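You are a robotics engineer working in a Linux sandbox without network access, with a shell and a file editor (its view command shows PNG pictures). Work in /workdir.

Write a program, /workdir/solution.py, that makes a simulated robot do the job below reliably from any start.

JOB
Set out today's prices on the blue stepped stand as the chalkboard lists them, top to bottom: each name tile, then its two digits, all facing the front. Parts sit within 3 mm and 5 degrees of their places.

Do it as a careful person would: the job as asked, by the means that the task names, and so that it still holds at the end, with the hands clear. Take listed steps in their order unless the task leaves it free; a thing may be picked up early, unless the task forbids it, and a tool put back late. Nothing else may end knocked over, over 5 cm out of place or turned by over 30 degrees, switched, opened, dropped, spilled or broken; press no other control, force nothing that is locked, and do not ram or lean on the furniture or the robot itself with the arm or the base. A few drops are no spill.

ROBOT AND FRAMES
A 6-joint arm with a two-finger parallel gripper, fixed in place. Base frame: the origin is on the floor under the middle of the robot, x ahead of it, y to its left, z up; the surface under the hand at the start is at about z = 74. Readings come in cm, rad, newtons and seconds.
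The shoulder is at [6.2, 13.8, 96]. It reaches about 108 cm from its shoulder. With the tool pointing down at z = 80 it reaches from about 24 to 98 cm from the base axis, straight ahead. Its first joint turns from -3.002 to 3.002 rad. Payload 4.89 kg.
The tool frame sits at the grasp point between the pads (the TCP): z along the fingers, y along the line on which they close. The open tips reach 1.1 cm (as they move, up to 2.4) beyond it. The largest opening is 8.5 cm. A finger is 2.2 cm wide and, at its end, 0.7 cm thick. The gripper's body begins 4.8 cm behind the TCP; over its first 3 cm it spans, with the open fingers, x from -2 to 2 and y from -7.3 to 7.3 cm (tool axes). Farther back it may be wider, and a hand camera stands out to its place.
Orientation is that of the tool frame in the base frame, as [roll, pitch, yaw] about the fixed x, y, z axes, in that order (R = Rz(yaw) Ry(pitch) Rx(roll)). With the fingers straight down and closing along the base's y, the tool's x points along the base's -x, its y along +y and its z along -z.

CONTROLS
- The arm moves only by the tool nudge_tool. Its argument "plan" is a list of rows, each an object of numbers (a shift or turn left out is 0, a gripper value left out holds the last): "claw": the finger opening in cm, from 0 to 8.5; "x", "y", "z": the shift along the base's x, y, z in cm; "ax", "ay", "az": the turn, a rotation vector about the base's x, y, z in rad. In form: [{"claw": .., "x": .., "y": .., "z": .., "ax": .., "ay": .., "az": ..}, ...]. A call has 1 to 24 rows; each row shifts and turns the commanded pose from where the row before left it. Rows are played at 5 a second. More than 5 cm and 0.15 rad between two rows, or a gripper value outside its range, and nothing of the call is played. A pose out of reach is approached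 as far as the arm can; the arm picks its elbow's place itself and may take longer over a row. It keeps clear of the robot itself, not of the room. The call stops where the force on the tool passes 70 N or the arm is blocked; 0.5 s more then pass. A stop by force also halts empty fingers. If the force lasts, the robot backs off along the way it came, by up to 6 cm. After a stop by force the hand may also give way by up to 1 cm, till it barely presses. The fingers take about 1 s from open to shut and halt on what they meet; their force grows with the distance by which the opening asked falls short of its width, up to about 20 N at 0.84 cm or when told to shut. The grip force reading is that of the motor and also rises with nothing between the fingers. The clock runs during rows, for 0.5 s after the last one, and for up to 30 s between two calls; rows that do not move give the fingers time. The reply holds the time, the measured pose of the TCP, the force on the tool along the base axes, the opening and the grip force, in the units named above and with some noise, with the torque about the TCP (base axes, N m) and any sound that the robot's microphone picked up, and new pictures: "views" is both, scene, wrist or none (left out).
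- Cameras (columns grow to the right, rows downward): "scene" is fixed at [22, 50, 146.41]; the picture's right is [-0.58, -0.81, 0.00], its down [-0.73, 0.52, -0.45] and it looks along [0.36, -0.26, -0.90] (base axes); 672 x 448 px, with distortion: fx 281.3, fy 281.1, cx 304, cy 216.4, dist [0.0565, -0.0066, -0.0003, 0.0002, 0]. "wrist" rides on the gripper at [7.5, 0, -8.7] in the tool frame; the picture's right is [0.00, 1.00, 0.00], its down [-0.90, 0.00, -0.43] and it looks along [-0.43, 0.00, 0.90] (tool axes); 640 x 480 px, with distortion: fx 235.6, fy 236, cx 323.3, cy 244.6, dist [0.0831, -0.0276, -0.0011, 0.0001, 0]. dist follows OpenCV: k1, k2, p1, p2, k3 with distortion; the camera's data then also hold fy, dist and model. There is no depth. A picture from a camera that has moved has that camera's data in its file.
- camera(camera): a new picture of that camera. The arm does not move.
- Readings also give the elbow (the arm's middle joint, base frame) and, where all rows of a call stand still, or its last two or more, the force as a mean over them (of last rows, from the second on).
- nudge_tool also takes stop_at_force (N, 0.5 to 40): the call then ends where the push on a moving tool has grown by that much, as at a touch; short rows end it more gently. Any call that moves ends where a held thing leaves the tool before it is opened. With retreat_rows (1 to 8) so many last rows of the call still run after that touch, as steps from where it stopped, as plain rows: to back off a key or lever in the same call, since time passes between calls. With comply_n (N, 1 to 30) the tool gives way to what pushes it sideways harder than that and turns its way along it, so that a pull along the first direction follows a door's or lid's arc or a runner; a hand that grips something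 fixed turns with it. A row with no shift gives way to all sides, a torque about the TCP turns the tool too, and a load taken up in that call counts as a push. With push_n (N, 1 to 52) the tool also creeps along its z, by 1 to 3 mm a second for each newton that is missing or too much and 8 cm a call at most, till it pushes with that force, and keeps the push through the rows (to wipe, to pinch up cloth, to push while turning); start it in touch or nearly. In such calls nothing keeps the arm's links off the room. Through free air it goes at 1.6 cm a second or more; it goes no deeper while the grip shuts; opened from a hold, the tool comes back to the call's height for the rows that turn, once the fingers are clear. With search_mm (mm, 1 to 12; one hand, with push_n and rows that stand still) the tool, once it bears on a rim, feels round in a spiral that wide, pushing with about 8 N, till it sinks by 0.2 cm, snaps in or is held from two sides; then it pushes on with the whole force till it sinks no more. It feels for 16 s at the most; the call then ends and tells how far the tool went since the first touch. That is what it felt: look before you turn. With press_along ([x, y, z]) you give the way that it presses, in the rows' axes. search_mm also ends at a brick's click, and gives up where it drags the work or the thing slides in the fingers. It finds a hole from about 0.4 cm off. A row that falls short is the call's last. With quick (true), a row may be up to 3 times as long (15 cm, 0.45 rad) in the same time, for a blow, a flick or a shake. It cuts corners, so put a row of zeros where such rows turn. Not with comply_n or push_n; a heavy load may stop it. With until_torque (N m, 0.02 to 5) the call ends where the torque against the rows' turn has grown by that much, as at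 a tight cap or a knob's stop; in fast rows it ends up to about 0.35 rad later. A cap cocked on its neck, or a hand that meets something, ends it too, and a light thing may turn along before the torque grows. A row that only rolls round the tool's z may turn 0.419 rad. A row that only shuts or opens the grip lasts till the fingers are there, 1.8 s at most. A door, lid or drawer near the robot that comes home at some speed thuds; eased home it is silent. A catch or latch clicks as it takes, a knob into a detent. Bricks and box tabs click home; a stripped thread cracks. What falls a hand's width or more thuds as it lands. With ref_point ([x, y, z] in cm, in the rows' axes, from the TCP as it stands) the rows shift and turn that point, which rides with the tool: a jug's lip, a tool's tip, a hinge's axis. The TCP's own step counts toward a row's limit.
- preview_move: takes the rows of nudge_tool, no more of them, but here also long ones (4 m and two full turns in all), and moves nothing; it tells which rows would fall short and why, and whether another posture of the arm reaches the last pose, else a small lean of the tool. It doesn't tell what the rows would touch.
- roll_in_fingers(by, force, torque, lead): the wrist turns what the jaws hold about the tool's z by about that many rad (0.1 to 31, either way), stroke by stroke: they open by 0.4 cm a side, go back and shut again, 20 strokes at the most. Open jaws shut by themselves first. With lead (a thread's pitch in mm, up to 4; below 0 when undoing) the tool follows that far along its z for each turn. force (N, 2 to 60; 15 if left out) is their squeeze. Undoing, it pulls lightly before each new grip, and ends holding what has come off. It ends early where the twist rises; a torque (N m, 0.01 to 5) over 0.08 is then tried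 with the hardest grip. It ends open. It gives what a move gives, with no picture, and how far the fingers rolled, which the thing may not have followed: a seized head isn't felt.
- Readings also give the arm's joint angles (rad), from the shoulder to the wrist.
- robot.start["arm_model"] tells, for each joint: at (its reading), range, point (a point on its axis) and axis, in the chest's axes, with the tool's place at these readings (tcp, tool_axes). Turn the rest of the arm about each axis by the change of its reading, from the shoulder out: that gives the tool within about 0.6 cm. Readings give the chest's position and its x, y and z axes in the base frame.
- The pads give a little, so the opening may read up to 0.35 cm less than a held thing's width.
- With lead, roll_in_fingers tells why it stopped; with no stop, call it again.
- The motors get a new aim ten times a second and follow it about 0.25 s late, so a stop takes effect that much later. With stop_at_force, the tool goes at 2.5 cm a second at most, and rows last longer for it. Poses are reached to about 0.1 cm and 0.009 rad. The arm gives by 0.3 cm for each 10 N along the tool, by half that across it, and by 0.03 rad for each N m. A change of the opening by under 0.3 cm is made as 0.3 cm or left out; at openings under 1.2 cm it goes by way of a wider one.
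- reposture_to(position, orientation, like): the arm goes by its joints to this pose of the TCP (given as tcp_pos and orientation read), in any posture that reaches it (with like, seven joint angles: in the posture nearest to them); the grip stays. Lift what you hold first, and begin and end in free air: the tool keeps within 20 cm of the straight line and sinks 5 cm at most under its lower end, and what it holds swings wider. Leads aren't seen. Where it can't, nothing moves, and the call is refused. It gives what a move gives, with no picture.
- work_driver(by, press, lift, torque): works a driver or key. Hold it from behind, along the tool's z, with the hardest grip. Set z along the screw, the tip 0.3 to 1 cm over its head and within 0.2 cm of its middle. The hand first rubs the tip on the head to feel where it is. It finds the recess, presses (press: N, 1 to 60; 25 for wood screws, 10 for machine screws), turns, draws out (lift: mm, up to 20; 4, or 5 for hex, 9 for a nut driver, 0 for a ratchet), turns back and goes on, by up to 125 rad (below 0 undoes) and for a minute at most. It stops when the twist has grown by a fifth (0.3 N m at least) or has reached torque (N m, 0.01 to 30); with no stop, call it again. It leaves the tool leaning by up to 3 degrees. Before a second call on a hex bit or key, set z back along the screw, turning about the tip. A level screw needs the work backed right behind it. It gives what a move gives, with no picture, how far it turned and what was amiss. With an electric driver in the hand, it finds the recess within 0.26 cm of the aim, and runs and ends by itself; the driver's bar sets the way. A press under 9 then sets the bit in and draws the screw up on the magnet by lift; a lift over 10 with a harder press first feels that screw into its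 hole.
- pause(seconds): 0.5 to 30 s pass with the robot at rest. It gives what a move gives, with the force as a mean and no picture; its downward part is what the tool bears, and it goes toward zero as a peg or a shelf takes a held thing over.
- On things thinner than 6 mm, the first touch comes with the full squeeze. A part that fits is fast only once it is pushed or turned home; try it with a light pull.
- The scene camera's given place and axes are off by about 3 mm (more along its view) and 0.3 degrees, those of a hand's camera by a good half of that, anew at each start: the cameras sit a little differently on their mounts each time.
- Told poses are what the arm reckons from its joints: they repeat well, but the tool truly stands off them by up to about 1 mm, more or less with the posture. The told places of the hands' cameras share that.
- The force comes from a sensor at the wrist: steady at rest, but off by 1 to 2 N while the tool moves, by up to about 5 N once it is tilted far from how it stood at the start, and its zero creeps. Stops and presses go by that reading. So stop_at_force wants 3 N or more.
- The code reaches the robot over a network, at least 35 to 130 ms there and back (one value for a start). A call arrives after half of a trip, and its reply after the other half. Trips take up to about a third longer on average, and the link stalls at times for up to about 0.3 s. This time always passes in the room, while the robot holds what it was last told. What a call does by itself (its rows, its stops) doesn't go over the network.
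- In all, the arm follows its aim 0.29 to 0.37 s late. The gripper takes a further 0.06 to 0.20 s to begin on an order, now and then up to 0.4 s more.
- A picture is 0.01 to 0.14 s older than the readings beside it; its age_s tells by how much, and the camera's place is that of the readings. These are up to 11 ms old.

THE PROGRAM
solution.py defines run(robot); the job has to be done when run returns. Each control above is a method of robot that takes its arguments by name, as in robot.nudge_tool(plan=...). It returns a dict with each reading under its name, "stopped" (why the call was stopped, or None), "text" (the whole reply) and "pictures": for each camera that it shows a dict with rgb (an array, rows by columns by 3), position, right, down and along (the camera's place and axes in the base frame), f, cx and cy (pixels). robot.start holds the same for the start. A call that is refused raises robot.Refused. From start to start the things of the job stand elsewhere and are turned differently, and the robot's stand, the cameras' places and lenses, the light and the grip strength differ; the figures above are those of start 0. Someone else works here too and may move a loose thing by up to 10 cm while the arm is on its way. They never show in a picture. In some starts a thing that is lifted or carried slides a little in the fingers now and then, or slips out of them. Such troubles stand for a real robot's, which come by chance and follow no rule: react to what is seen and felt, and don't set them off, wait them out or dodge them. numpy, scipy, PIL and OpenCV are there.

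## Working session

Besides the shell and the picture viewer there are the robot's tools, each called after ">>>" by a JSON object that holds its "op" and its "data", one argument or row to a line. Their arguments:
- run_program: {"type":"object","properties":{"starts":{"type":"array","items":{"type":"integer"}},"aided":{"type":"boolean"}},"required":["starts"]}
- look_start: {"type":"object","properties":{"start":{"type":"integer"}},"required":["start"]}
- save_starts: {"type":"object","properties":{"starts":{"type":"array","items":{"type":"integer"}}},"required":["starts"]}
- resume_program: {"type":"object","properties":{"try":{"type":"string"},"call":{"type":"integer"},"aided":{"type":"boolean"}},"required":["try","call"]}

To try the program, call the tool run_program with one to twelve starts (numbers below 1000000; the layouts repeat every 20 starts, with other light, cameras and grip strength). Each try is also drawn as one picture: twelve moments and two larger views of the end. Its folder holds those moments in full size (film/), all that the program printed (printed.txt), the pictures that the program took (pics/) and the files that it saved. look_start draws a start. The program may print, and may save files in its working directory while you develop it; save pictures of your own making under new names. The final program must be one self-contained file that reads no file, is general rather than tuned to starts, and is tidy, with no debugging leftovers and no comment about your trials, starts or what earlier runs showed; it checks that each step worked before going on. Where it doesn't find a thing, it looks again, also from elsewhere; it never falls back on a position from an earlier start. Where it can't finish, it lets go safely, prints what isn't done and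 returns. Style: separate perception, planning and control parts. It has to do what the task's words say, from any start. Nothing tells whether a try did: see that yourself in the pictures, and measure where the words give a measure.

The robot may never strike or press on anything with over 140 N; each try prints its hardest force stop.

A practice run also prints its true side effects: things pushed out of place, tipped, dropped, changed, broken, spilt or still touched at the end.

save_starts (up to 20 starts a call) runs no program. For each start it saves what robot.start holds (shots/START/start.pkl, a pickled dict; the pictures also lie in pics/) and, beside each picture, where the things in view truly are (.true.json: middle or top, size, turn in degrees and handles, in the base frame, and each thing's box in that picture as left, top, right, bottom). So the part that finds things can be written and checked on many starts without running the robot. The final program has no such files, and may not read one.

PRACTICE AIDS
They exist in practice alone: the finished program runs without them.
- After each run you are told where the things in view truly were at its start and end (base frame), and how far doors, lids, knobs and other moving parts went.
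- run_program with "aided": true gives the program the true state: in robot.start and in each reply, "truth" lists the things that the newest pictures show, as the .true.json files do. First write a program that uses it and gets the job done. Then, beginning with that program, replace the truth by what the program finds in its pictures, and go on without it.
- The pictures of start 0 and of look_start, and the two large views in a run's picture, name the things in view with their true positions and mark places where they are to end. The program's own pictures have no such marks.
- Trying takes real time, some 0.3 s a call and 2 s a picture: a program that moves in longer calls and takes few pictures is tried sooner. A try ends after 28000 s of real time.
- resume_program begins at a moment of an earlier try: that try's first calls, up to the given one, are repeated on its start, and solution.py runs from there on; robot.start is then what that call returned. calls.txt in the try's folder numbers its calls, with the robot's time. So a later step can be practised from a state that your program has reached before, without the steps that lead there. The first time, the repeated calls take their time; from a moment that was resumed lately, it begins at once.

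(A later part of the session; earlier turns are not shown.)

View /workdir/dev/sc0.png

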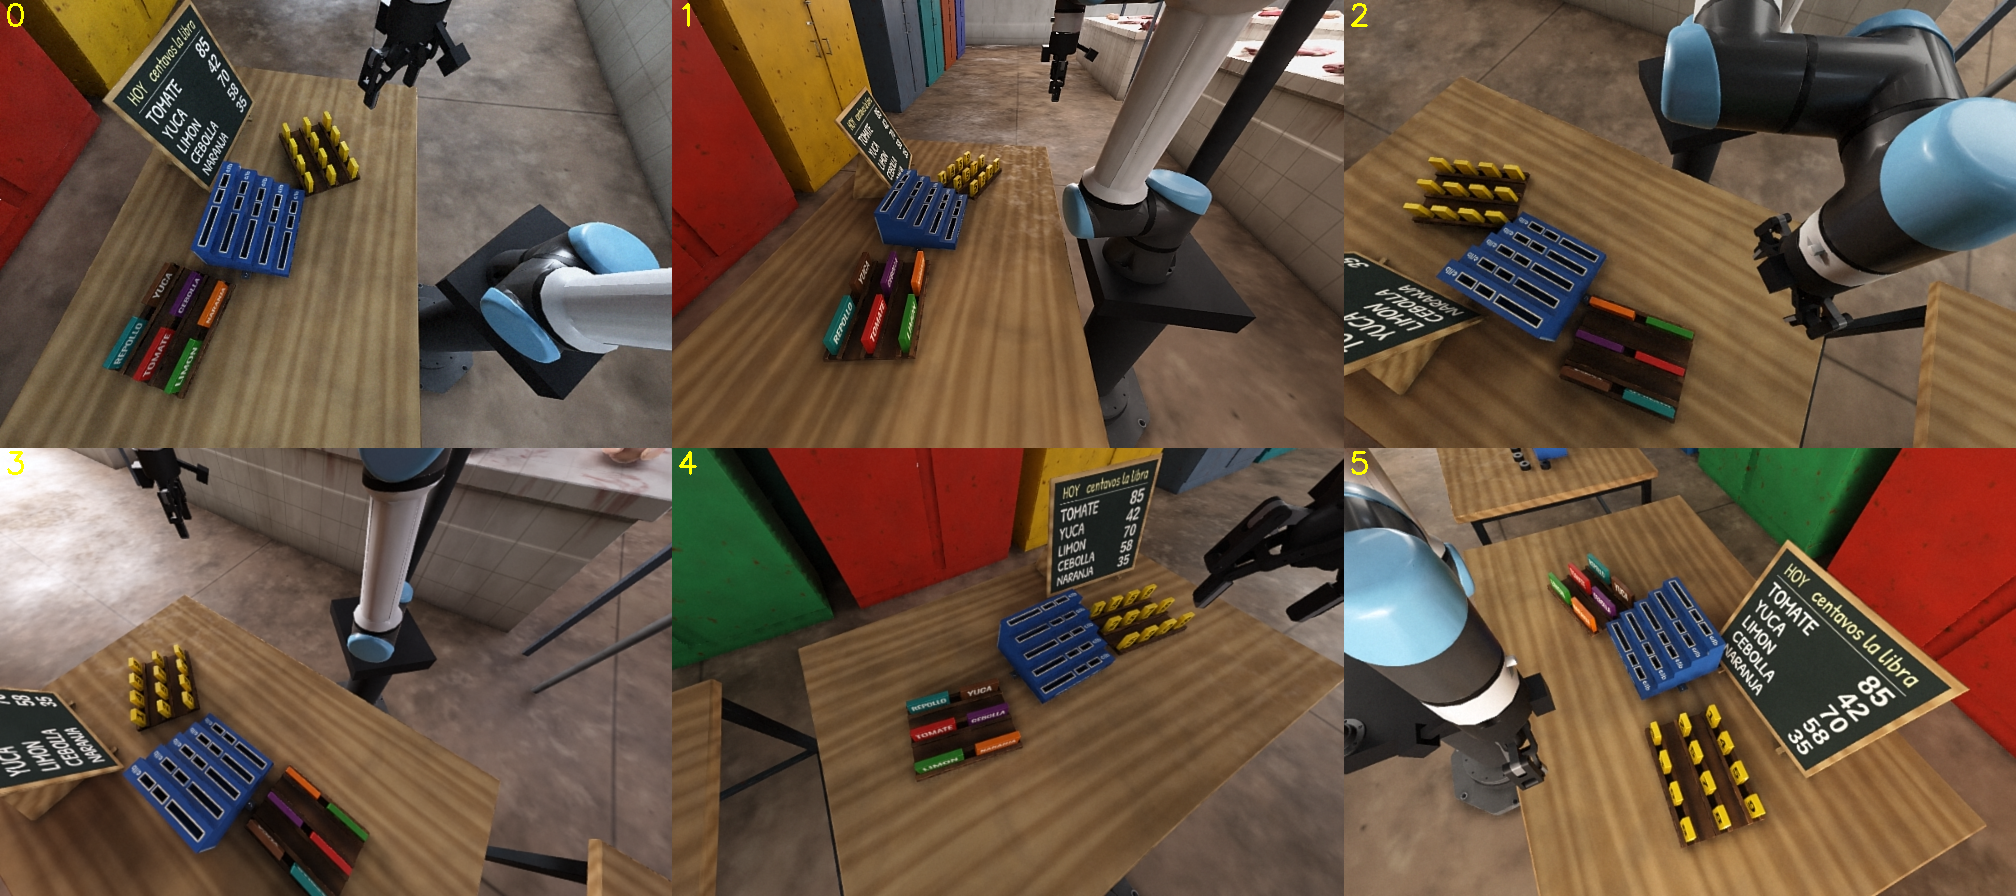

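View /workdir/dev/sc6.png

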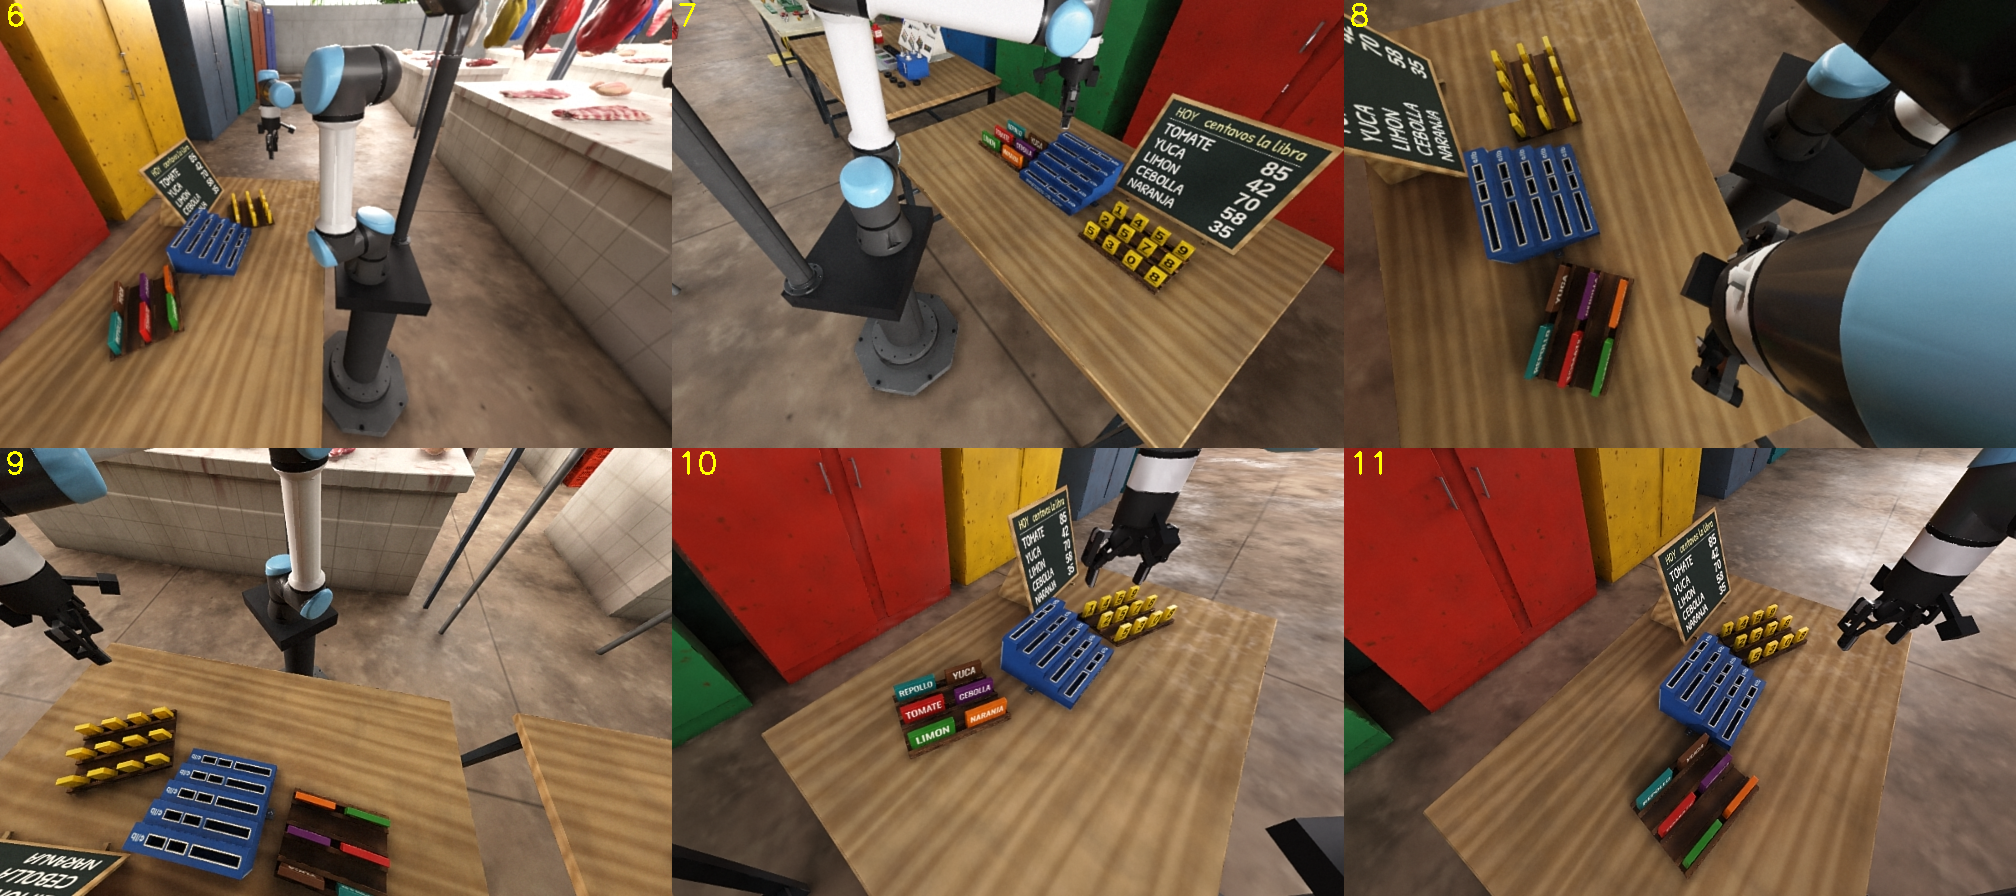

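View /workdir/dev/sc12.png

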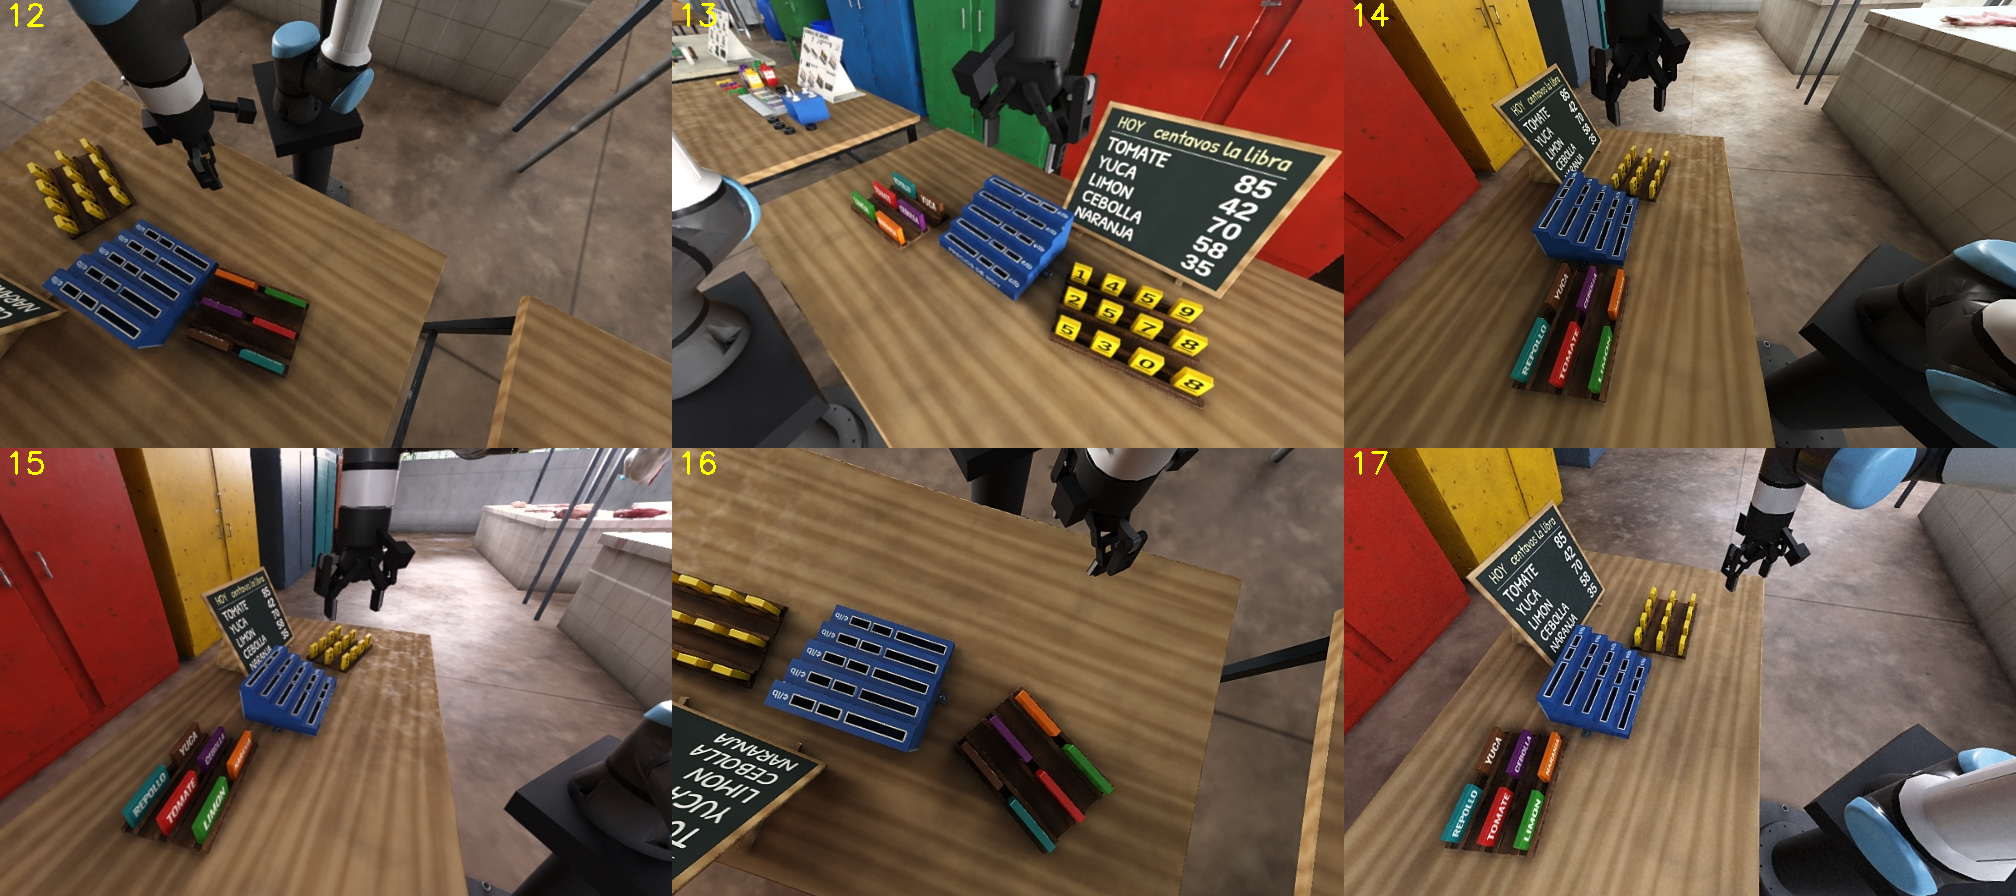

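```bash
cd /workdir; python3 -c "
import json
names=set()
for i in range(20):
    T={}
    for c in ('scene','wrist'):
        for t in json.load(open(f'shots/{i}/pics/000_{c}.true.json'))['things']:
            T[(t['name'],tuple(t['centre']))]=t
            names.add(t['name'])
    print(i,len(T))
    print('   ',' | '.join(f\"{t['name'].replace(' name tile','').replace('number ','').replace(' tile','')} {t['centre'][0]},{t['centre'][1]},{t['centre'][2]} y{t['yaw']}\" for t in T.values()))
print(names)
"
```

```text
0 16
    lime 35.7,71.3,77.4 y-54.0 | orange 43.3,60.7,77.4 y-54.0 | tomato 41.4,75.3,77.4 y-54.0 | onion 49.0,64.8,77.4 y-54.0 | cassava 54.7,68.8,77.4 y-54.0 | five 54.7,9.0,77.4 y-14.0 | three 61.1,7.4,77.4 y-14.0 | zero 67.4,5.7,77.4 y-14.0 | eight 73.8,4.1,77.4 y-14.0 | two 56.4,15.8,77.4 y-14.0 | five 62.8,14.2,77.4 y-14.0 | seven 69.2,12.5,77.4 y-14.0 | eight 75.6,10.9,77.4 y-14.0 | four 64.5,20.9,77.4 y-14.0 | five 70.9,19.3,77.4 y-14.0 | one 58.2,22.6,77.4 y-14.0
1 16
    lime 57.9,22.3,77.4 y-82.0 | orange 59.7,9.5,77.4 y-82.0 | tomato 64.8,23.3,77.4 y-82.0 | onion 66.6,10.4,77.4 y-82.0 | cassava 73.6,11.4,77.4 y-82.0 | five 51.0,-31.3,77.4 y-111.0 | three 48.7,-37.5,77.4 y-111.0 | zero 46.4,-43.6,77.4 y-111.0 | eight 44.1,-49.8,77.4 y-111.0 | two 57.6,-33.8,77.4 y-111.0 | five 55.3,-39.9,77.4 y-111.0 | seven 52.9,-46.1,77.4 y-111.0 | eight 50.6,-52.3,77.4 y-111.0 | four 61.8,-42.4,77.4 y-111.0 | five 59.5,-48.6,77.4 y-111.0 | tile rack 54.1,-43.0,74.8 y-111.0
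2 16
    lime 33.4,59.9,77.4 y-36.0 | orange 44.0,52.4,77.4 y-36.0 | tomato 37.5,65.6,77.4 y-36.0 | onion 48.1,58.1,77.4 y-36.0 | cassava 52.1,63.7,77.4 y-36.0 | five 60.9,9.1,77.4 y-23.0 | three 66.9,6.6,77.4 y-23.0 | zero 73.0,4.0,77.4 y-23.0 | eight 79.1,1.4,77.4 y-23.0 | two 63.6,15.6,77.4 y-23.0 | five 69.7,13.0,77.4 y-23.0 | seven 75.7,10.4,77.4 y-23.0 | eight 81.8,7.8,77.4 y-23.0 | four 72.4,19.4,77.4 y-23.0 | five 78.5,16.8,77.4 y-23.0 | cabbage 41.6,71.3,77.4 y-36.0
3 15
    lime 30.1,51.7,77.4 y-47.0 | orange 39.0,42.2,77.4 y-47.0 | tomato 35.3,56.5,77.4 y-47.0 | onion 44.1,46.9,77.4 y-47.0 | cassava 49.2,51.7,77.4 y-47.0 | five 70.3,12.9,77.4 y-77.0 | three 71.8,6.5,77.4 y-77.0 | zero 73.4,0.0,77.4 y-77.0 | eight 74.9,-6.4,77.4 y-77.0 | two 77.1,14.5,77.4 y-77.0 | five 78.7,8.1,77.4 y-77.0 | seven 80.2,1.7,77.4 y-77.0 | eight 81.7,-4.8,77.4 y-77.0 | four 85.5,9.7,77.4 y-77.0 | five 87.0,3.3,77.4 y-77.0
4 15
    lime 29.0,59.7,77.4 y-58.0 | orange 35.9,48.6,77.4 y-58.0 | tomato 35.0,63.3,77.4 y-58.0 | onion 41.8,52.3,77.4 y-58.0 | cassava 47.8,55.9,77.4 y-58.0 | five 74.4,18.2,77.4 y-52.0 | three 78.5,13.0,77.4 y-52.0 | zero 82.5,7.7,77.4 y-52.0 | eight 86.5,2.5,77.4 y-52.0 | two 80.0,22.5,77.4 y-52.0 | five 84.0,17.3,77.4 y-52.0 | seven 88.0,12.0,77.4 y-52.0 | eight 92.1,6.8,77.4 y-52.0 | four 89.5,21.5,77.4 y-52.0 | five 93.6,16.3,77.4 y-52.0
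5 16
    lime 45.0,10.2,77.4 y-76.0 | orange 48.2,-2.4,77.4 y-76.0 | tomato 51.8,12.0,77.4 y-76.0 | onion 55.0,-0.6,77.4 y-76.0 | cassava 61.8,1.1,77.4 y-76.0 | five 51.7,-42.9,77.4 y-97.0 | three 50.9,-49.5,77.4 y-97.0 | zero 50.0,-56.0,77.4 y-97.0 | eight 49.2,-62.6,77.4 y-97.0 | two 58.7,-43.8,77.4 y-97.0 | five 57.8,-50.3,77.4 y-97.0 | seven 57.0,-56.9,77.4 y-97.0 | eight 56.2,-63.4,77.4 y-97.0 | four 64.8,-51.2,77.4 y-97.0 | five 63.9,-57.8,77.4 y-97.0 | tile rack 57.4,-53.6,74.8 y-97.0
6 16
    lime 65.7,20.2,77.4 y-58.0 | orange 72.6,9.1,77.4 y-58.0 | tomato 71.6,23.9,77.4 y-58.0 | onion 78.5,12.8,77.4 y-58.0 | cassava 84.5,16.6,77.4 y-58.0 | five 46.3,-31.0,77.4 y-67.0 | three 48.8,-37.1,77.4 y-67.0 | zero 51.4,-43.2,77.4 y-67.0 | eight 53.9,-49.3,77.4 y-67.0 | two 52.8,-28.3,77.4 y-67.0 | five 55.3,-34.4,77.4 y-67.0 | seven 57.9,-40.5,77.4 y-67.0 | eight 60.4,-46.6,77.4 y-67.0 | four 61.8,-31.7,77.4 y-67.0 | five 64.3,-37.8,77.4 y-67.0 | tile rack 56.6,-37.5,74.8 y-67.0
7 16
    lime 29.6,56.2,77.4 y-43.0 | orange 39.0,47.2,77.4 y-43.0 | tomato 34.4,61.2,77.4 y-43.0 | onion 43.9,52.3,77.4 y-43.0 | cassava 48.7,57.4,77.4 y-43.0 | five 65.4,12.8,77.4 y-44.0 | three 70.2,8.2,77.4 y-44.0 | zero 74.9,3.7,77.4 y-44.0 | eight 79.7,-0.9,77.4 y-44.0 | two 70.2,17.9,77.4 y-44.0 | five 75.0,13.3,77.4 y-44.0 | seven 79.8,8.8,77.4 y-44.0 | eight 84.5,4.2,77.4 y-44.0 | four 79.8,18.4,77.4 y-44.0 | five 84.6,13.8,77.4 y-44.0 | one 75.0,22.9,77.4 y-44.0
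8 15
    lime 24.5,67.9,77.4 y-78.0 | orange 27.2,55.2,77.4 y-78.0 | tomato 31.4,69.4,77.4 y-78.0 | onion 34.1,56.6,77.4 y-78.0 | cassava 40.9,58.1,77.4 y-78.0 | five 61.1,16.6,77.4 y-45.0 | three 65.8,12.0,77.4 y-45.0 | zero 70.4,7.3,77.4 y-45.0 | eight 75.1,2.6,77.4 y-45.0 | two 66.0,21.6,77.4 y-45.0 | five 70.7,16.9,77.4 y-45.0 | seven 75.4,12.3,77.4 y-45.0 | eight 80.0,7.6,77.4 y-45.0 | four 75.6,21.9,77.4 y-45.0 | five 80.3,17.2,77.4 y-45.0
9 16
    lime 26.3,72.3,77.4 y-48.0 | orange 35.0,62.7,77.4 y-48.0 | tomato 31.5,77.0,77.4 y-48.0 | onion 40.2,67.3,77.4 y-48.0 | cassava 45.4,72.0,77.4 y-48.0 | five 61.1,16.6,77.4 y-19.0 | three 67.3,14.4,77.4 y-19.0 | zero 73.5,12.3,77.4 y-19.0 | eight 79.8,10.1,77.4 y-19.0 | two 63.4,23.2,77.4 y-19.0 | five 69.6,21.0,77.4 y-19.0 | seven 75.9,18.9,77.4 y-19.0 | eight 82.1,16.7,77.4 y-19.0 | four 72.0,27.7,77.4 y-19.0 | five 78.2,25.5,77.4 y-19.0 | one 65.7,29.8,77.4 y-19.0
10 16
    lime 36.4,72.6,77.4 y-70.0 | orange 40.8,60.4,77.4 y-70.0 | tomato 42.9,75.1,77.4 y-70.0 | onion 47.4,62.8,77.4 y-70.0 | cassava 54.0,65.3,77.4 y-70.0 | five 67.3,16.2,77.4 y-66.0 | three 70.0,10.1,77.4 y-66.0 | zero 72.6,4.1,77.4 y-66.0 | eight 75.3,-1.9,77.4 y-66.0 | two 73.7,19.0,77.4 y-66.0 | five 76.4,13.0,77.4 y-66.0 | seven 79.0,6.9,77.4 y-66.0 | eight 81.7,0.9,77.4 y-66.0 | four 82.8,15.8,77.4 y-66.0 | five 85.4,9.7,77.4 y-66.0 | one 80.1,21.8,77.4 y-66.0
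11 15
    lime 31.0,52.6,77.4 y-57.0 | orange 38.0,41.6,77.4 y-57.0 | tomato 36.9,56.4,77.4 y-57.0 | onion 43.9,45.4,77.4 y-57.0 | cassava 49.8,49.2,77.4 y-57.0 | five 77.6,21.1,77.4 y-72.0 | three 79.6,14.8,77.4 y-72.0 | zero 81.7,8.6,77.4 y-72.0 | eight 83.7,2.3,77.4 y-72.0 | two 84.2,23.3,77.4 y-72.0 | five 86.3,17.0,77.4 y-72.0 | seven 88.3,10.8,77.4 y-72.0 | eight 90.4,4.5,77.4 y-72.0 | four 92.9,19.2,77.4 y-72.0 | five 95.0,12.9,77.4 y-72.0
12 16
    lime 24.0,56.3,77.4 y-35.0 | orange 34.6,48.8,77.4 y-35.0 | tomato 28.0,62.0,77.4 y-35.0 | onion 38.6,54.5,77.4 y-35.0 | cassava 42.7,60.2,77.4 y-35.0 | five 61.5,17.0,77.4 y-68.0 | three 64.0,10.9,77.4 y-68.0 | zero 66.5,4.7,77.4 y-68.0 | eight 69.0,-1.4,77.4 y-68.0 | two 68.0,19.6,77.4 y-68.0 | five 70.5,13.5,77.4 y-68.0 | seven 73.0,7.4,77.4 y-68.0 | eight 75.5,1.3,77.4 y-68.0 | four 77.0,16.1,77.4 y-68.0 | five 79.5,10.0,77.4 y-68.0 | produce rack 33.3,58.3,74.8 y-35.0
13 16
    lime 46.1,17.3,77.4 y-90.0 | orange 46.1,4.3,77.4 y-90.0 | tomato 53.1,17.2,77.4 y-90.0 | onion 53.1,4.2,77.4 y-90.0 | cassava 60.1,4.2,77.4 y-90.0 | five 53.3,-44.5,77.4 y-73.0 | three 55.3,-50.8,77.4 y-73.0 | zero 57.3,-57.1,77.4 y-73.0 | eight 59.2,-63.4,77.4 y-73.0 | two 60.0,-42.4,77.4 y-73.0 | five 62.0,-48.7,77.4 y-73.0 | seven 64.0,-55.0,77.4 y-73.0 | eight 65.9,-61.3,77.4 y-73.0 | four 68.7,-46.6,77.4 y-73.0 | five 70.6,-52.9,77.4 y-73.0 | one 66.7,-40.3,77.4 y-73.0
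14 16
    lime 36.7,50.7,77.4 y-44.0 | orange 46.0,41.6,77.4 y-44.0 | tomato 41.6,55.7,77.4 y-44.0 | onion 50.9,46.6,77.4 y-44.0 | cassava 55.8,51.7,77.4 y-44.0 | five 71.2,11.9,77.4 y-53.0 | three 75.1,6.6,77.4 y-53.0 | zero 79.0,1.3,77.4 y-53.0 | eight 83.0,-4.0,77.4 y-53.0 | two 76.8,16.1,77.4 y-53.0 | five 80.7,10.8,77.4 y-53.0 | seven 84.7,5.5,77.4 y-53.0 | eight 88.6,0.2,77.4 y-53.0 | four 86.3,14.9,77.4 y-53.0 | five 90.3,9.6,77.4 y-53.0 | one 82.4,20.2,77.4 y-53.0
15 15
    lime 40.1,67.4,77.4 y-39.0 | orange 50.2,59.2,77.4 y-39.0 | tomato 44.5,72.9,77.4 y-39.0 | onion 54.6,64.7,77.4 y-39.0 | cassava 59.0,70.1,77.4 y-39.0 | five 74.3,13.5,77.4 y-61.0 | three 77.5,7.7,77.4 y-61.0 | zero 80.6,1.9,77.4 y-61.0 | eight 83.8,-3.9,77.4 y-61.0 | two 80.4,16.9,77.4 y-61.0 | five 83.6,11.1,77.4 y-61.0 | seven 86.8,5.3,77.4 y-61.0 | eight 90.0,-0.5,77.4 y-61.0 | four 89.7,14.5,77.4 y-61.0 | five 92.9,8.7,77.4 y-61.0
16 16
    lime 24.4,78.5,77.4 y-75.0 | orange 27.7,65.9,77.4 y-75.0 | tomato 31.2,80.3,77.4 y-75.0 | onion 34.5,67.7,77.4 y-75.0 | cassava 41.2,69.5,77.4 y-75.0 | five 66.1,22.9,77.4 y-44.0 | three 70.8,18.3,77.4 y-44.0 | zero 75.5,13.7,77.4 y-44.0 | eight 80.3,9.1,77.4 y-44.0 | two 71.0,27.9,77.4 y-44.0 | five 75.7,23.3,77.4 y-44.0 | seven 80.4,18.7,77.4 y-44.0 | eight 85.2,14.1,77.4 y-44.0 | four 80.6,28.3,77.4 y-44.0 | five 85.3,23.7,77.4 y-44.0 | produce rack 32.8,74.0,74.8 y-75.0
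17 16
    lime 43.8,65.1,77.4 y-37.0 | orange 54.1,57.3,77.4 y-37.0 | tomato 48.0,70.7,77.4 y-37.0 | onion 58.4,62.9,77.4 y-37.0 | cassava 62.6,68.5,77.4 y-37.0 | five 66.7,11.0,77.4 y-45.0 | three 71.3,6.3,77.4 y-45.0 | zero 76.0,1.6,77.4 y-45.0 | eight 80.6,-3.0,77.4 y-45.0 | two 71.6,15.9,77.4 y-45.0 | five 76.3,11.3,77.4 y-45.0 | seven 80.9,6.6,77.4 y-45.0 | eight 85.6,1.9,77.4 y-45.0 | four 81.3,16.2,77.4 y-45.0 | five 85.9,11.5,77.4 y-45.0 | one 76.6,20.9,77.4 y-45.0
18 15
    lime 66.7,14.8,77.4 y-110.0 | orange 62.2,2.6,77.4 y-110.0 | tomato 73.2,12.5,77.4 y-110.0 | onion 68.8,0.2,77.4 y-110.0 | cassava 75.4,-2.1,77.4 y-110.0 | five 56.4,-45.4,77.4 y-73.0 | three 58.4,-51.7,77.4 y-73.0 | zero 60.3,-58.0,77.4 y-73.0 | eight 62.3,-64.3,77.4 y-73.0 | two 63.0,-43.3,77.4 y-73.0 | five 65.0,-49.6,77.4 y-73.0 | seven 67.0,-55.9,77.4 y-73.0 | eight 69.0,-62.2,77.4 y-73.0 | four 71.7,-47.5,77.4 y-73.0 | five 73.7,-53.8,77.4 y-73.0
19 16
    lime 29.4,77.5,77.4 y-62.0 | orange 35.5,66.1,77.4 y-62.0 | tomato 35.6,80.8,77.4 y-62.0 | onion 41.7,69.3,77.4 y-62.0 | cassava 47.9,72.6,77.4 y-62.0 | five 60.7,19.1,77.4 y-34.0 | three 66.1,15.4,77.4 y-34.0 | zero 71.6,11.7,77.4 y-34.0 | eight 77.1,8.0,77.4 y-34.0 | two 64.6,24.9,77.4 y-34.0 | five 70.1,21.2,77.4 y-34.0 | seven 75.5,17.5,77.4 y-34.0 | eight 81.0,13.8,77.4 y-34.0 | four 74.0,27.0,77.4 y-34.0 | five 79.5,23.3,77.4 y-34.0 | produce rack 38.6,75.1,74.8 y-62.0
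{'number one tile', 'number tile rack', 'tomato name tile', 'number five tile', 'cabbage name tile', 'onion name tile', 'number four tile', 'produce tile rack', 'number three tile', 'number seven tile', 'number eight tile', 'cassava name tile', 'number zero tile', 'orange name tile', 'number two tile', 'lime name tile'}
```

```bash
cd /workdir; python3 -c "
import json
seen=set()
for i in range(20):
    for c in ('scene','wrist'):
        for t in json.load(open(f'shots/{i}/pics/000_{c}.true.json'))['things']:
            if t['name'] not in seen and 'rack' in t['name']: print(i,t)
            seen.add(t['name'])
"
```

```text
1 {'name': 'number tile rack', 'centre': [54.1, -43.0, 74.8], 'size': [25.0, 18.0, 1.6], 'yaw': -111.0, 'tilt': 0, 'foot_top_z': [74.0, 75.6], 'box': [271, 161, 330, 201]}
12 {'name': 'produce tile rack', 'centre': [33.3, 58.3, 74.8], 'size': [25.0, 18.0, 1.6], 'yaw': -35.0, 'tilt': 0, 'foot_top_z': [74.0, 75.6], 'box': [186, 267, 312, 380]}
```

>>> {"op": "look_start", "data": {
  "start": 13
}}

```text
clock: 0.0
tcp_pos: [49.1, -31.96, 112.93]
orientation: [-3.141, 0.0, -3.141]
wrist_force: [0.0, 0.0, 0.0]
moment: [0.0, 0.0, 0.0]
width: 8.53
grip_force: 0.1
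joint angles: [-0.89, 0.066, 0.0, 1.538, 1.602, 1.571, -0.892]
elbow: [8.3, -1.69, 138.4]
chest position: [-0.0, -0.01, 96.0]
chest axes: [[1.0, -0.0004, 0.0], [0.0004, 1.0, 0.0], [0.0, 0.0, 1.0]]
pictures: runs/002_start13/pics/000_scene.png, runs/002_start13/pics/000_wrist.png
```

View /workdir/runs/002_start13/pics/000_scene.png

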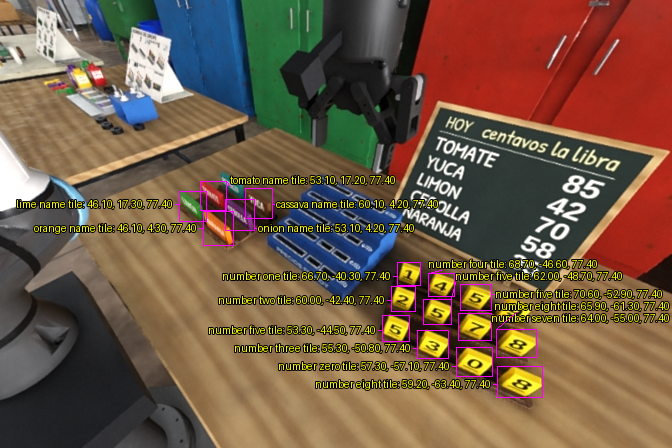

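View /workdir/dev/wr0.png

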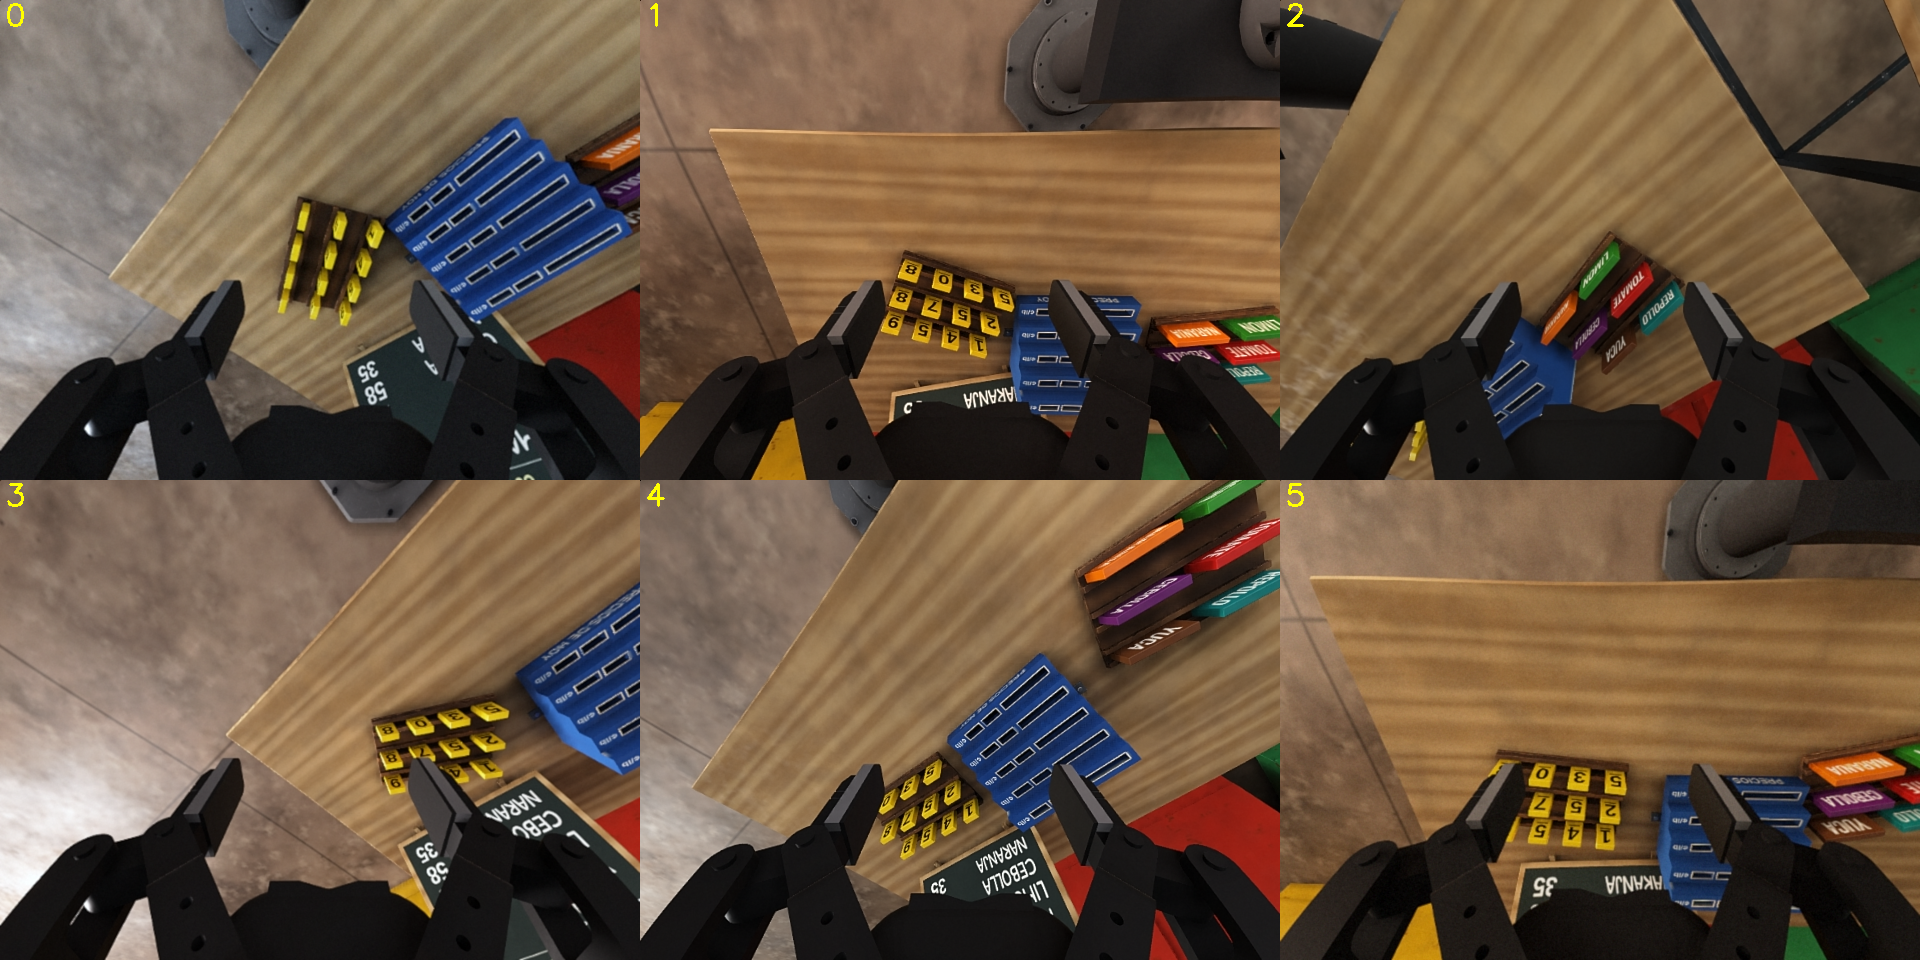

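```bash
cd /workdir; cat > dev/base.py <<'EOF'
import numpy as np, cv2, pickle, time
from scipy.spatial.transform import Rotation as Rot
def Rof(r): return Rot.from_euler('xyz', r['orientation']).as_matrix()
def down(yaw, tilt=0.0):
    """tool pointing down, camera looking towards heading yaw; tilt leans the fingers that way"""
    return Rot.from_euler('z',yaw).as_matrix()@Rot.from_euler('y',-tilt).as_matrix()@np.diag([-1.,1,-1])
class A:
    def __init__(s,robot): s.r=robot; s.last=robot.start; s.n=0; s.log=[]
    def go(s,p,R=None,claw=None,views='none',step=4.5,**kw):
        p0=np.array(s.last['tcp_pos']);R0=Rof(s.last)
        if R is None:R=R0
        d=np.array(p)-p0; w=Rot.from_matrix(R@R0.T).as_rotvec()
        n=int(max(1,np.ceil(np.linalg.norm(d)/step),np.ceil(np.linalg.norm(w)/0.14)))
        row=dict(x=d[0]/n,y=d[1]/n,z=d[2]/n,ax=w[0]/n,ay=w[1]/n,az=w[2]/n)
        row={k:float(v) for k,v in row.items()}
        if claw is not None: row['claw']=claw
        rows=[row]*n+[{'x':0.}]*2
        while rows:
            c,rows=rows[:24],rows[24:]
            s.last=s.r.nudge_tool(plan=c,views=views if not rows else 'none',**kw)
        print('go',np.round(p,2),'->',s.last['tcp_pos'],s.last['orientation'],s.last['stopped'],s.last['clock'],s.last['wrist_force'],s.last['width'])
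        if views!='none': s.log.append(s.last)
        return s.last
    def dump(s): pickle.dump(s.log,open('log.pkl','wb'))
EOF
cat dev/base.py > solution.py; cat >> solution.py <<'EOF'
def run(robot):
    a=A(robot)
    print(robot.start.keys())
    r=a.go([45,-20,110],down(0),claw=0.0,views='both'); print(r['text']); print(r.keys()); print(r.get('truth'))
    a.go([55,-20,100],down(0),claw=8.5,views='wrist')
    a.go([62,-20,98],down(0),views='wrist')
    a.go([58,-20,95],down(np.pi/2),views='wrist')
    a.go([60,-12,95],down(np.pi/2),views='wrist')
    a.go([58,-20,95],down(0),views='none')
    a.go([58,-20,95],down(-np.pi/2),views='wrist')
    a.go([60,-28,95],down(-np.pi/2),views='wrist')
    a.go([45,-20,88],down(0,0.6),views='wrist')
    a.go([60,-40,105],down(0,0.9),views='wrist')
    a.go([58,-50,92],down(0.2,0.2),views='wrist')
    a.go([55,-20,105],down(0),views='none')
    a.go([52,10,92],down(0,0.2),views='both')
    a.dump()
EOF
```

```text
(no output)
```

>>> {"op": "run_program", "data": {
  "starts": [13],
  "aided": true
}}

```text
start 13: the program ran to its end; ended at 33 s after 13 calls; force stops 0; side effects: none; picture: runs/003_start13/film.png
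truly, at the start (base frame, cm): lime name tile middle [46.1, 17.3, 77.4], turned -90.0 degrees; orange name tile middle [46.1, 4.3, 77.4], turned -90.0 degrees; tomato name tile middle [53.1, 17.2, 77.4], turned -90.0 degrees; onion name tile middle [53.1, 4.2, 77.4], turned -90.0 degrees; cassava name tile middle [60.1, 4.2, 77.4], turned -90.0 degrees; number five tile middle [53.3, -44.5, 77.4], turned -73.0 degrees; number three tile middle [55.3, -50.8, 77.4], turned -73.0 degrees; number zero tile middle [57.3, -57.1, 77.4], turned -73.0 degrees; number eight tile middle [59.2, -63.4, 77.4], turned -73.0 degrees; number two tile middle [60.0, -42.4, 77.4], turned -73.0 degrees; number five tile middle [62.0, -48.7, 77.4], turned -73.0 degrees; number seven tile middle [64.0, -55.0, 77.4], turned -73.0 degrees; number eight tile middle [65.9, -61.3, 77.4], turned -73.0 degrees; number four tile middle [68.7, -46.6, 77.4], turned -73.0 degrees; number five tile middle [70.6, -52.9, 77.4], turned -73.0 degrees; number one tile middle [66.7, -40.3, 77.4], turned -73.0 degrees
truly, at the end (base frame, cm): lime name tile middle [46.1, 17.3, 77.4], turned -90.0 degrees; orange name tile middle [46.1, 4.3, 77.4], turned -90.0 degrees; tomato name tile middle [53.1, 17.2, 77.4], turned -90.0 degrees; onion name tile middle [53.1, 4.2, 77.4], turned -90.0 degrees; cassava name tile middle [60.1, 4.2, 77.4], turned -90.0 degrees; number five tile middle [53.3, -44.5, 77.4], turned -73.0 degrees; number three tile middle [55.3, -50.8, 77.4], turned -73.0 degrees; number zero tile middle [57.3, -57.1, 77.4], turned -73.0 degrees; number eight tile middle [59.2, -63.4, 77.4], turned -73.0 degrees; number two tile middle [60.0, -42.4, 77.4], turned -73.0 degrees; number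 five tile middle [62.0, -48.7, 77.4], turned -73.0 degrees; number seven tile middle [64.0, -55.0, 77.4], turned -73.0 degrees; number eight tile middle [65.9, -61.3, 77.4], turned -73.0 degrees; number four tile middle [68.7, -46.6, 77.4], turned -73.0 degrees; number five tile middle [70.6, -52.9, 77.4], turned -73.0 degrees; produce tile rack middle [53.1, 10.7, 74.8], turned -90.0 degrees
 'size': [3.6, 1.4, 5.6], 'yaw': -73.0, 'tilt': 0, 'foot_top_z': [74.6, 80.2]}, {'name': 'number zero tile', 'centre': [57.3, -57.1, 77.4], 'size': [3.6, 1.4, 5.6], 'yaw': -73.0, 'tilt': 0, 'foot_top_z': [74.6, 80.2]}, {'name': 'number eight tile', 'centre': [59.2, -63.4, 77.4], 'size': [3.6, 1.4, 5.6], 'yaw': -73.0, 'tilt': 0, 'foot_top_z': [74.6, 80.2]}, {'name': 'number two tile', 'centre': [60.0, -42.4, 77.4], 'size': [3.6, 1.4, 5.6], 'yaw': -73.0, 'tilt': 0, 'foot_top_z': [74.6, 80.2]}, {'name': 'number five tile', 'centre': [62.0, -48.7, 77.4], 'size': [3.6, 1.4, 5.6], 'yaw': -73.0, 'tilt': 0, 'foot_top_z': [74.6, 80.2]}, {'name': 'number seven tile', 'centre': [64.0, -55.0, 77.4], 'size': [3.6, 1.4, 5.6], 'yaw': -73.0, 'tilt': 0, 'foot_top_z': [74.6, 80.2]}, {'name': 'number eight tile', 'centre': [65.9, -61.3, 77.4], 'size': [3.6, 1.4, 5.6], 'yaw': -73.0, 'tilt': 0, 'foot_top_z': [74.6, 80.2]}, {'name': 'number four tile', 'centre': [68.7, -46.6, 77.4], 'size': [3.6, 1.4, 5.6], 'yaw': -73.0, 'tilt': 0, 'foot_top_z': [74.6, 80.2]}, {'name': 'number five tile', 'centre': [70.6, -52.9, 77.4], 'size': [3.6, 1.4, 5.6], 'yaw': -73.0, 'tilt': 0, 'foot_top_z': [74.6, 80.2]}, {'name': 'number one tile', 'centre': [66.7, -40.3, 77.4], 'size': [3.6, 1.4, 5.6], 'yaw': -73.0, 'tilt': 0, 'foot_top_z': [74.6, 80.2]}]
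go [ 55 -20 100] -> [55.05, -20.01, 100.0] [-3.141, -0.002, -3.141] None 3.7 [-0.2, 0.8, 0.8] 8.53
go [ 62 -20  98] -> [61.96, -19.96, 98.02] [-3.141, -0.002, -3.141] None 5.3 [-0.9, 0.9, -0.1] 8.53
go [ 58 -20  95] -> [57.99, -20.02, 94.99] [-3.141, 0.003, -1.574] None 8.9 [-0.2, 1.0, 0.8] 8.53
go [ 60 -12  95] -> [60.0, -11.93, 95.02] [3.14, -0.002, -1.568] None 10.4 [0.0, 0.1, -0.3] 8.53
go [ 58 -20  95] -> [57.93, -20.01, 95.02] [3.138, 0.004, -3.14] None 14.0 [0.4, 1.3, -0.2] 8.53
go [ 58 -20  95] -> [58.05, -20.04, 95.02] [-3.14, -0.005, 1.569] None 17.5 [-0.2, 0.8, 0.1] 8.53
go [ 60 -28  95] -> [60.01, -27.96, 94.96] [3.138, 0.002, 1.571] None 19.1 [-0.3, 0.6, -0.2] 8.53
go [ 45 -20  88] -> [45.11, -20.04, 88.09] [-3.134, 0.597, 3.138] None 22.6 [0.1, 0.3, 1.8] 8.53
go [ 60 -40 105] -> [59.97, -39.97, 105.0] [-3.141, 0.897, -3.132] None 25.2 [0.5, -0.1, 2.3] 8.53
go [ 58 -50  92] -> [57.92, -50.02, 91.93] [3.14, 0.206, -2.948] None 27.6 [0.0, 0.7, 1.2] 8.53
go [ 55 -20 105] -> [55.0, -20.03, 105.02] [-3.136, 0.0, -3.136] None 30.3 [0.1, 1.0, -0.1] 8.53
go [52 10 92] -> [51.93, 9.96, 91.96] [3.142, 0.197, 3.141] None 33.1 [-0.2, 1.0, 1.0] 8.53
```

```bash
cd /workdir; ls -R runs/003_start13 | head -60; cat runs/003_start13/calls.txt | cut -c1-200; head -c 1500 runs/003_start13/printed.txt; cat > dev/mont.py <<'EOF'
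import sys,cv2,numpy as np
out=sys.argv[1]; cols=int(sys.argv[2]); fs=sys.argv[3:]
ims=[]
for f in fs:
    a=cv2.resize(cv2.imread(f),(640,480)); cv2.putText(a,f.split('/')[-1],(5,20),0,.6,(0,255,255),2); ims.append(a)
while len(ims)%cols: ims.append(np.zeros_like(ims[0]))
cv2.imwrite(out,np.vstack([np.hstack(ims[i:i+cols]) for i in range(0,len(ims),cols)]))
EOF
python3 dev/mont.py dev/m.png 3 $(ls runs/003_start13/pics/*wrist.png | tail -n +2 | head -12)
```

```text
runs/003_start13:
calls.txt
film
film.png
log.pkl
pics
printed.txt
solution.py

runs/003_start13/film:
00_0s.png
01_2s.png
02_2s.png
03_9s.png
04_14s.png
05_19s.png
06_19s.png
07_25s.png
08_30s.png
09_33s.png
10_33s.png
11_33s.png

runs/003_start13/pics:
000_scene.json
000_scene.png
000_wrist.json
000_wrist.png
001_scene.json
001_scene.png
001_wrist.json
001_wrist.png
002_wrist.json
002_wrist.png
003_wrist.json
003_wrist.png
004_wrist.json
004_wrist.png
006_wrist.json
006_wrist.png
009_wrist.json
009_wrist.png
010_wrist.json
010_wrist.png
012_wrist.json
012_wrist.png
013_wrist.json
013_wrist.png
015_wrist.json
015_wrist.png
018_scene.json
018_scene.png
018_wrist.json
018_wrist.png
1 1.8 s nudge_tool
2 3.7 s nudge_tool
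3 5.3 s nudge_tool
4 8.9 s nudge_tool
5 10.4 s nudge_tool
6 14.0 s nudge_tool
7 17.5 s nudge_tool
8 19.1 s nudge_tool
9 22.6 s nudge_tool
10 25.2 s nudge_tool
11 27.6 s nudge_tool
12 30.3 s nudge_tool
13 33.1 s nudge_tool
dict_keys(['stopped', 'text', 'clock', 'tcp_pos', 'orientation', 'wrist_force', 'moment', 'width', 'grip_force', 'joint angles', 'elbow', 'chest position', 'chest axes', 'truth', 'pictures', 'arm_model'])
go [ 45 -20 110] -> [44.99, -19.96, 110.0] [-3.141, 0.002, -3.141] None 1.8 [0.3, 0.6, 0.1] 0.0
clock: 1.8
tcp_pos: [44.99, -19.96, 110.0]
orientation: [-3.141, 0.002, -3.141]
wrist_force: [0.3, 0.6, 0.1]
mean force: [-0.15, 1.18, -0.21]
moment: [-0.09, 0.05, 0.01]
width: 0.0
grip_force: 16.8
joint angles: [-0.785, -0.175, 0.0, 1.838, 1.665, 1.571, -0.785]
elbow: [1.29, 5.69, 137.88]
joints allow a turn about the tool's z of: [3.84, -2.269]
chest position: [-0.0, -0.01, 96.0]
chest axes: [[1.0, 0.0, 0.0], [0.0, 1.0, 0.0], [0.0, 0.0, 1.0]]
dict_keys(['stopped', 'text', 'clock', 'tcp_pos', 'orientation', 'wrist_force', 'mean force', 'moment', 'width', 'grip_force', 'joint angles', 'elbow', "joints allow a turn about the tool's z of", 'chest position', 'chest axes', 'truth', 'pictures'])
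[{'name': 'lime name tile', 'centre': [46.1, 17.3, 77.4], 'size': [10.0, 1.4, 5.6], 'yaw': -90.0, 'tilt': 0, 'foot_top_z': [74.6, 80.2]}, {'name': 'orange name tile', 'centre': [46.1, 4.3, 77.4], 'size': [10.0, 1.4, 5.6], 'yaw': -90.0, 'tilt': 0, 'foot_top_z': [74.6, 80.2]}, {'name': 'tomato name tile', 'centre': [53.1, 17.2, 77.4], 'size': [10.0, 1.4, 5.6], 'yaw': -90.0, 'tilt': 0, 'foot_top_z': [74.6, 80.2]}, {'name': 'onion name tile', 'centre': [53.1, 4.2, 77.4], 'size': [10.0, 1.4, 5.6], '
```

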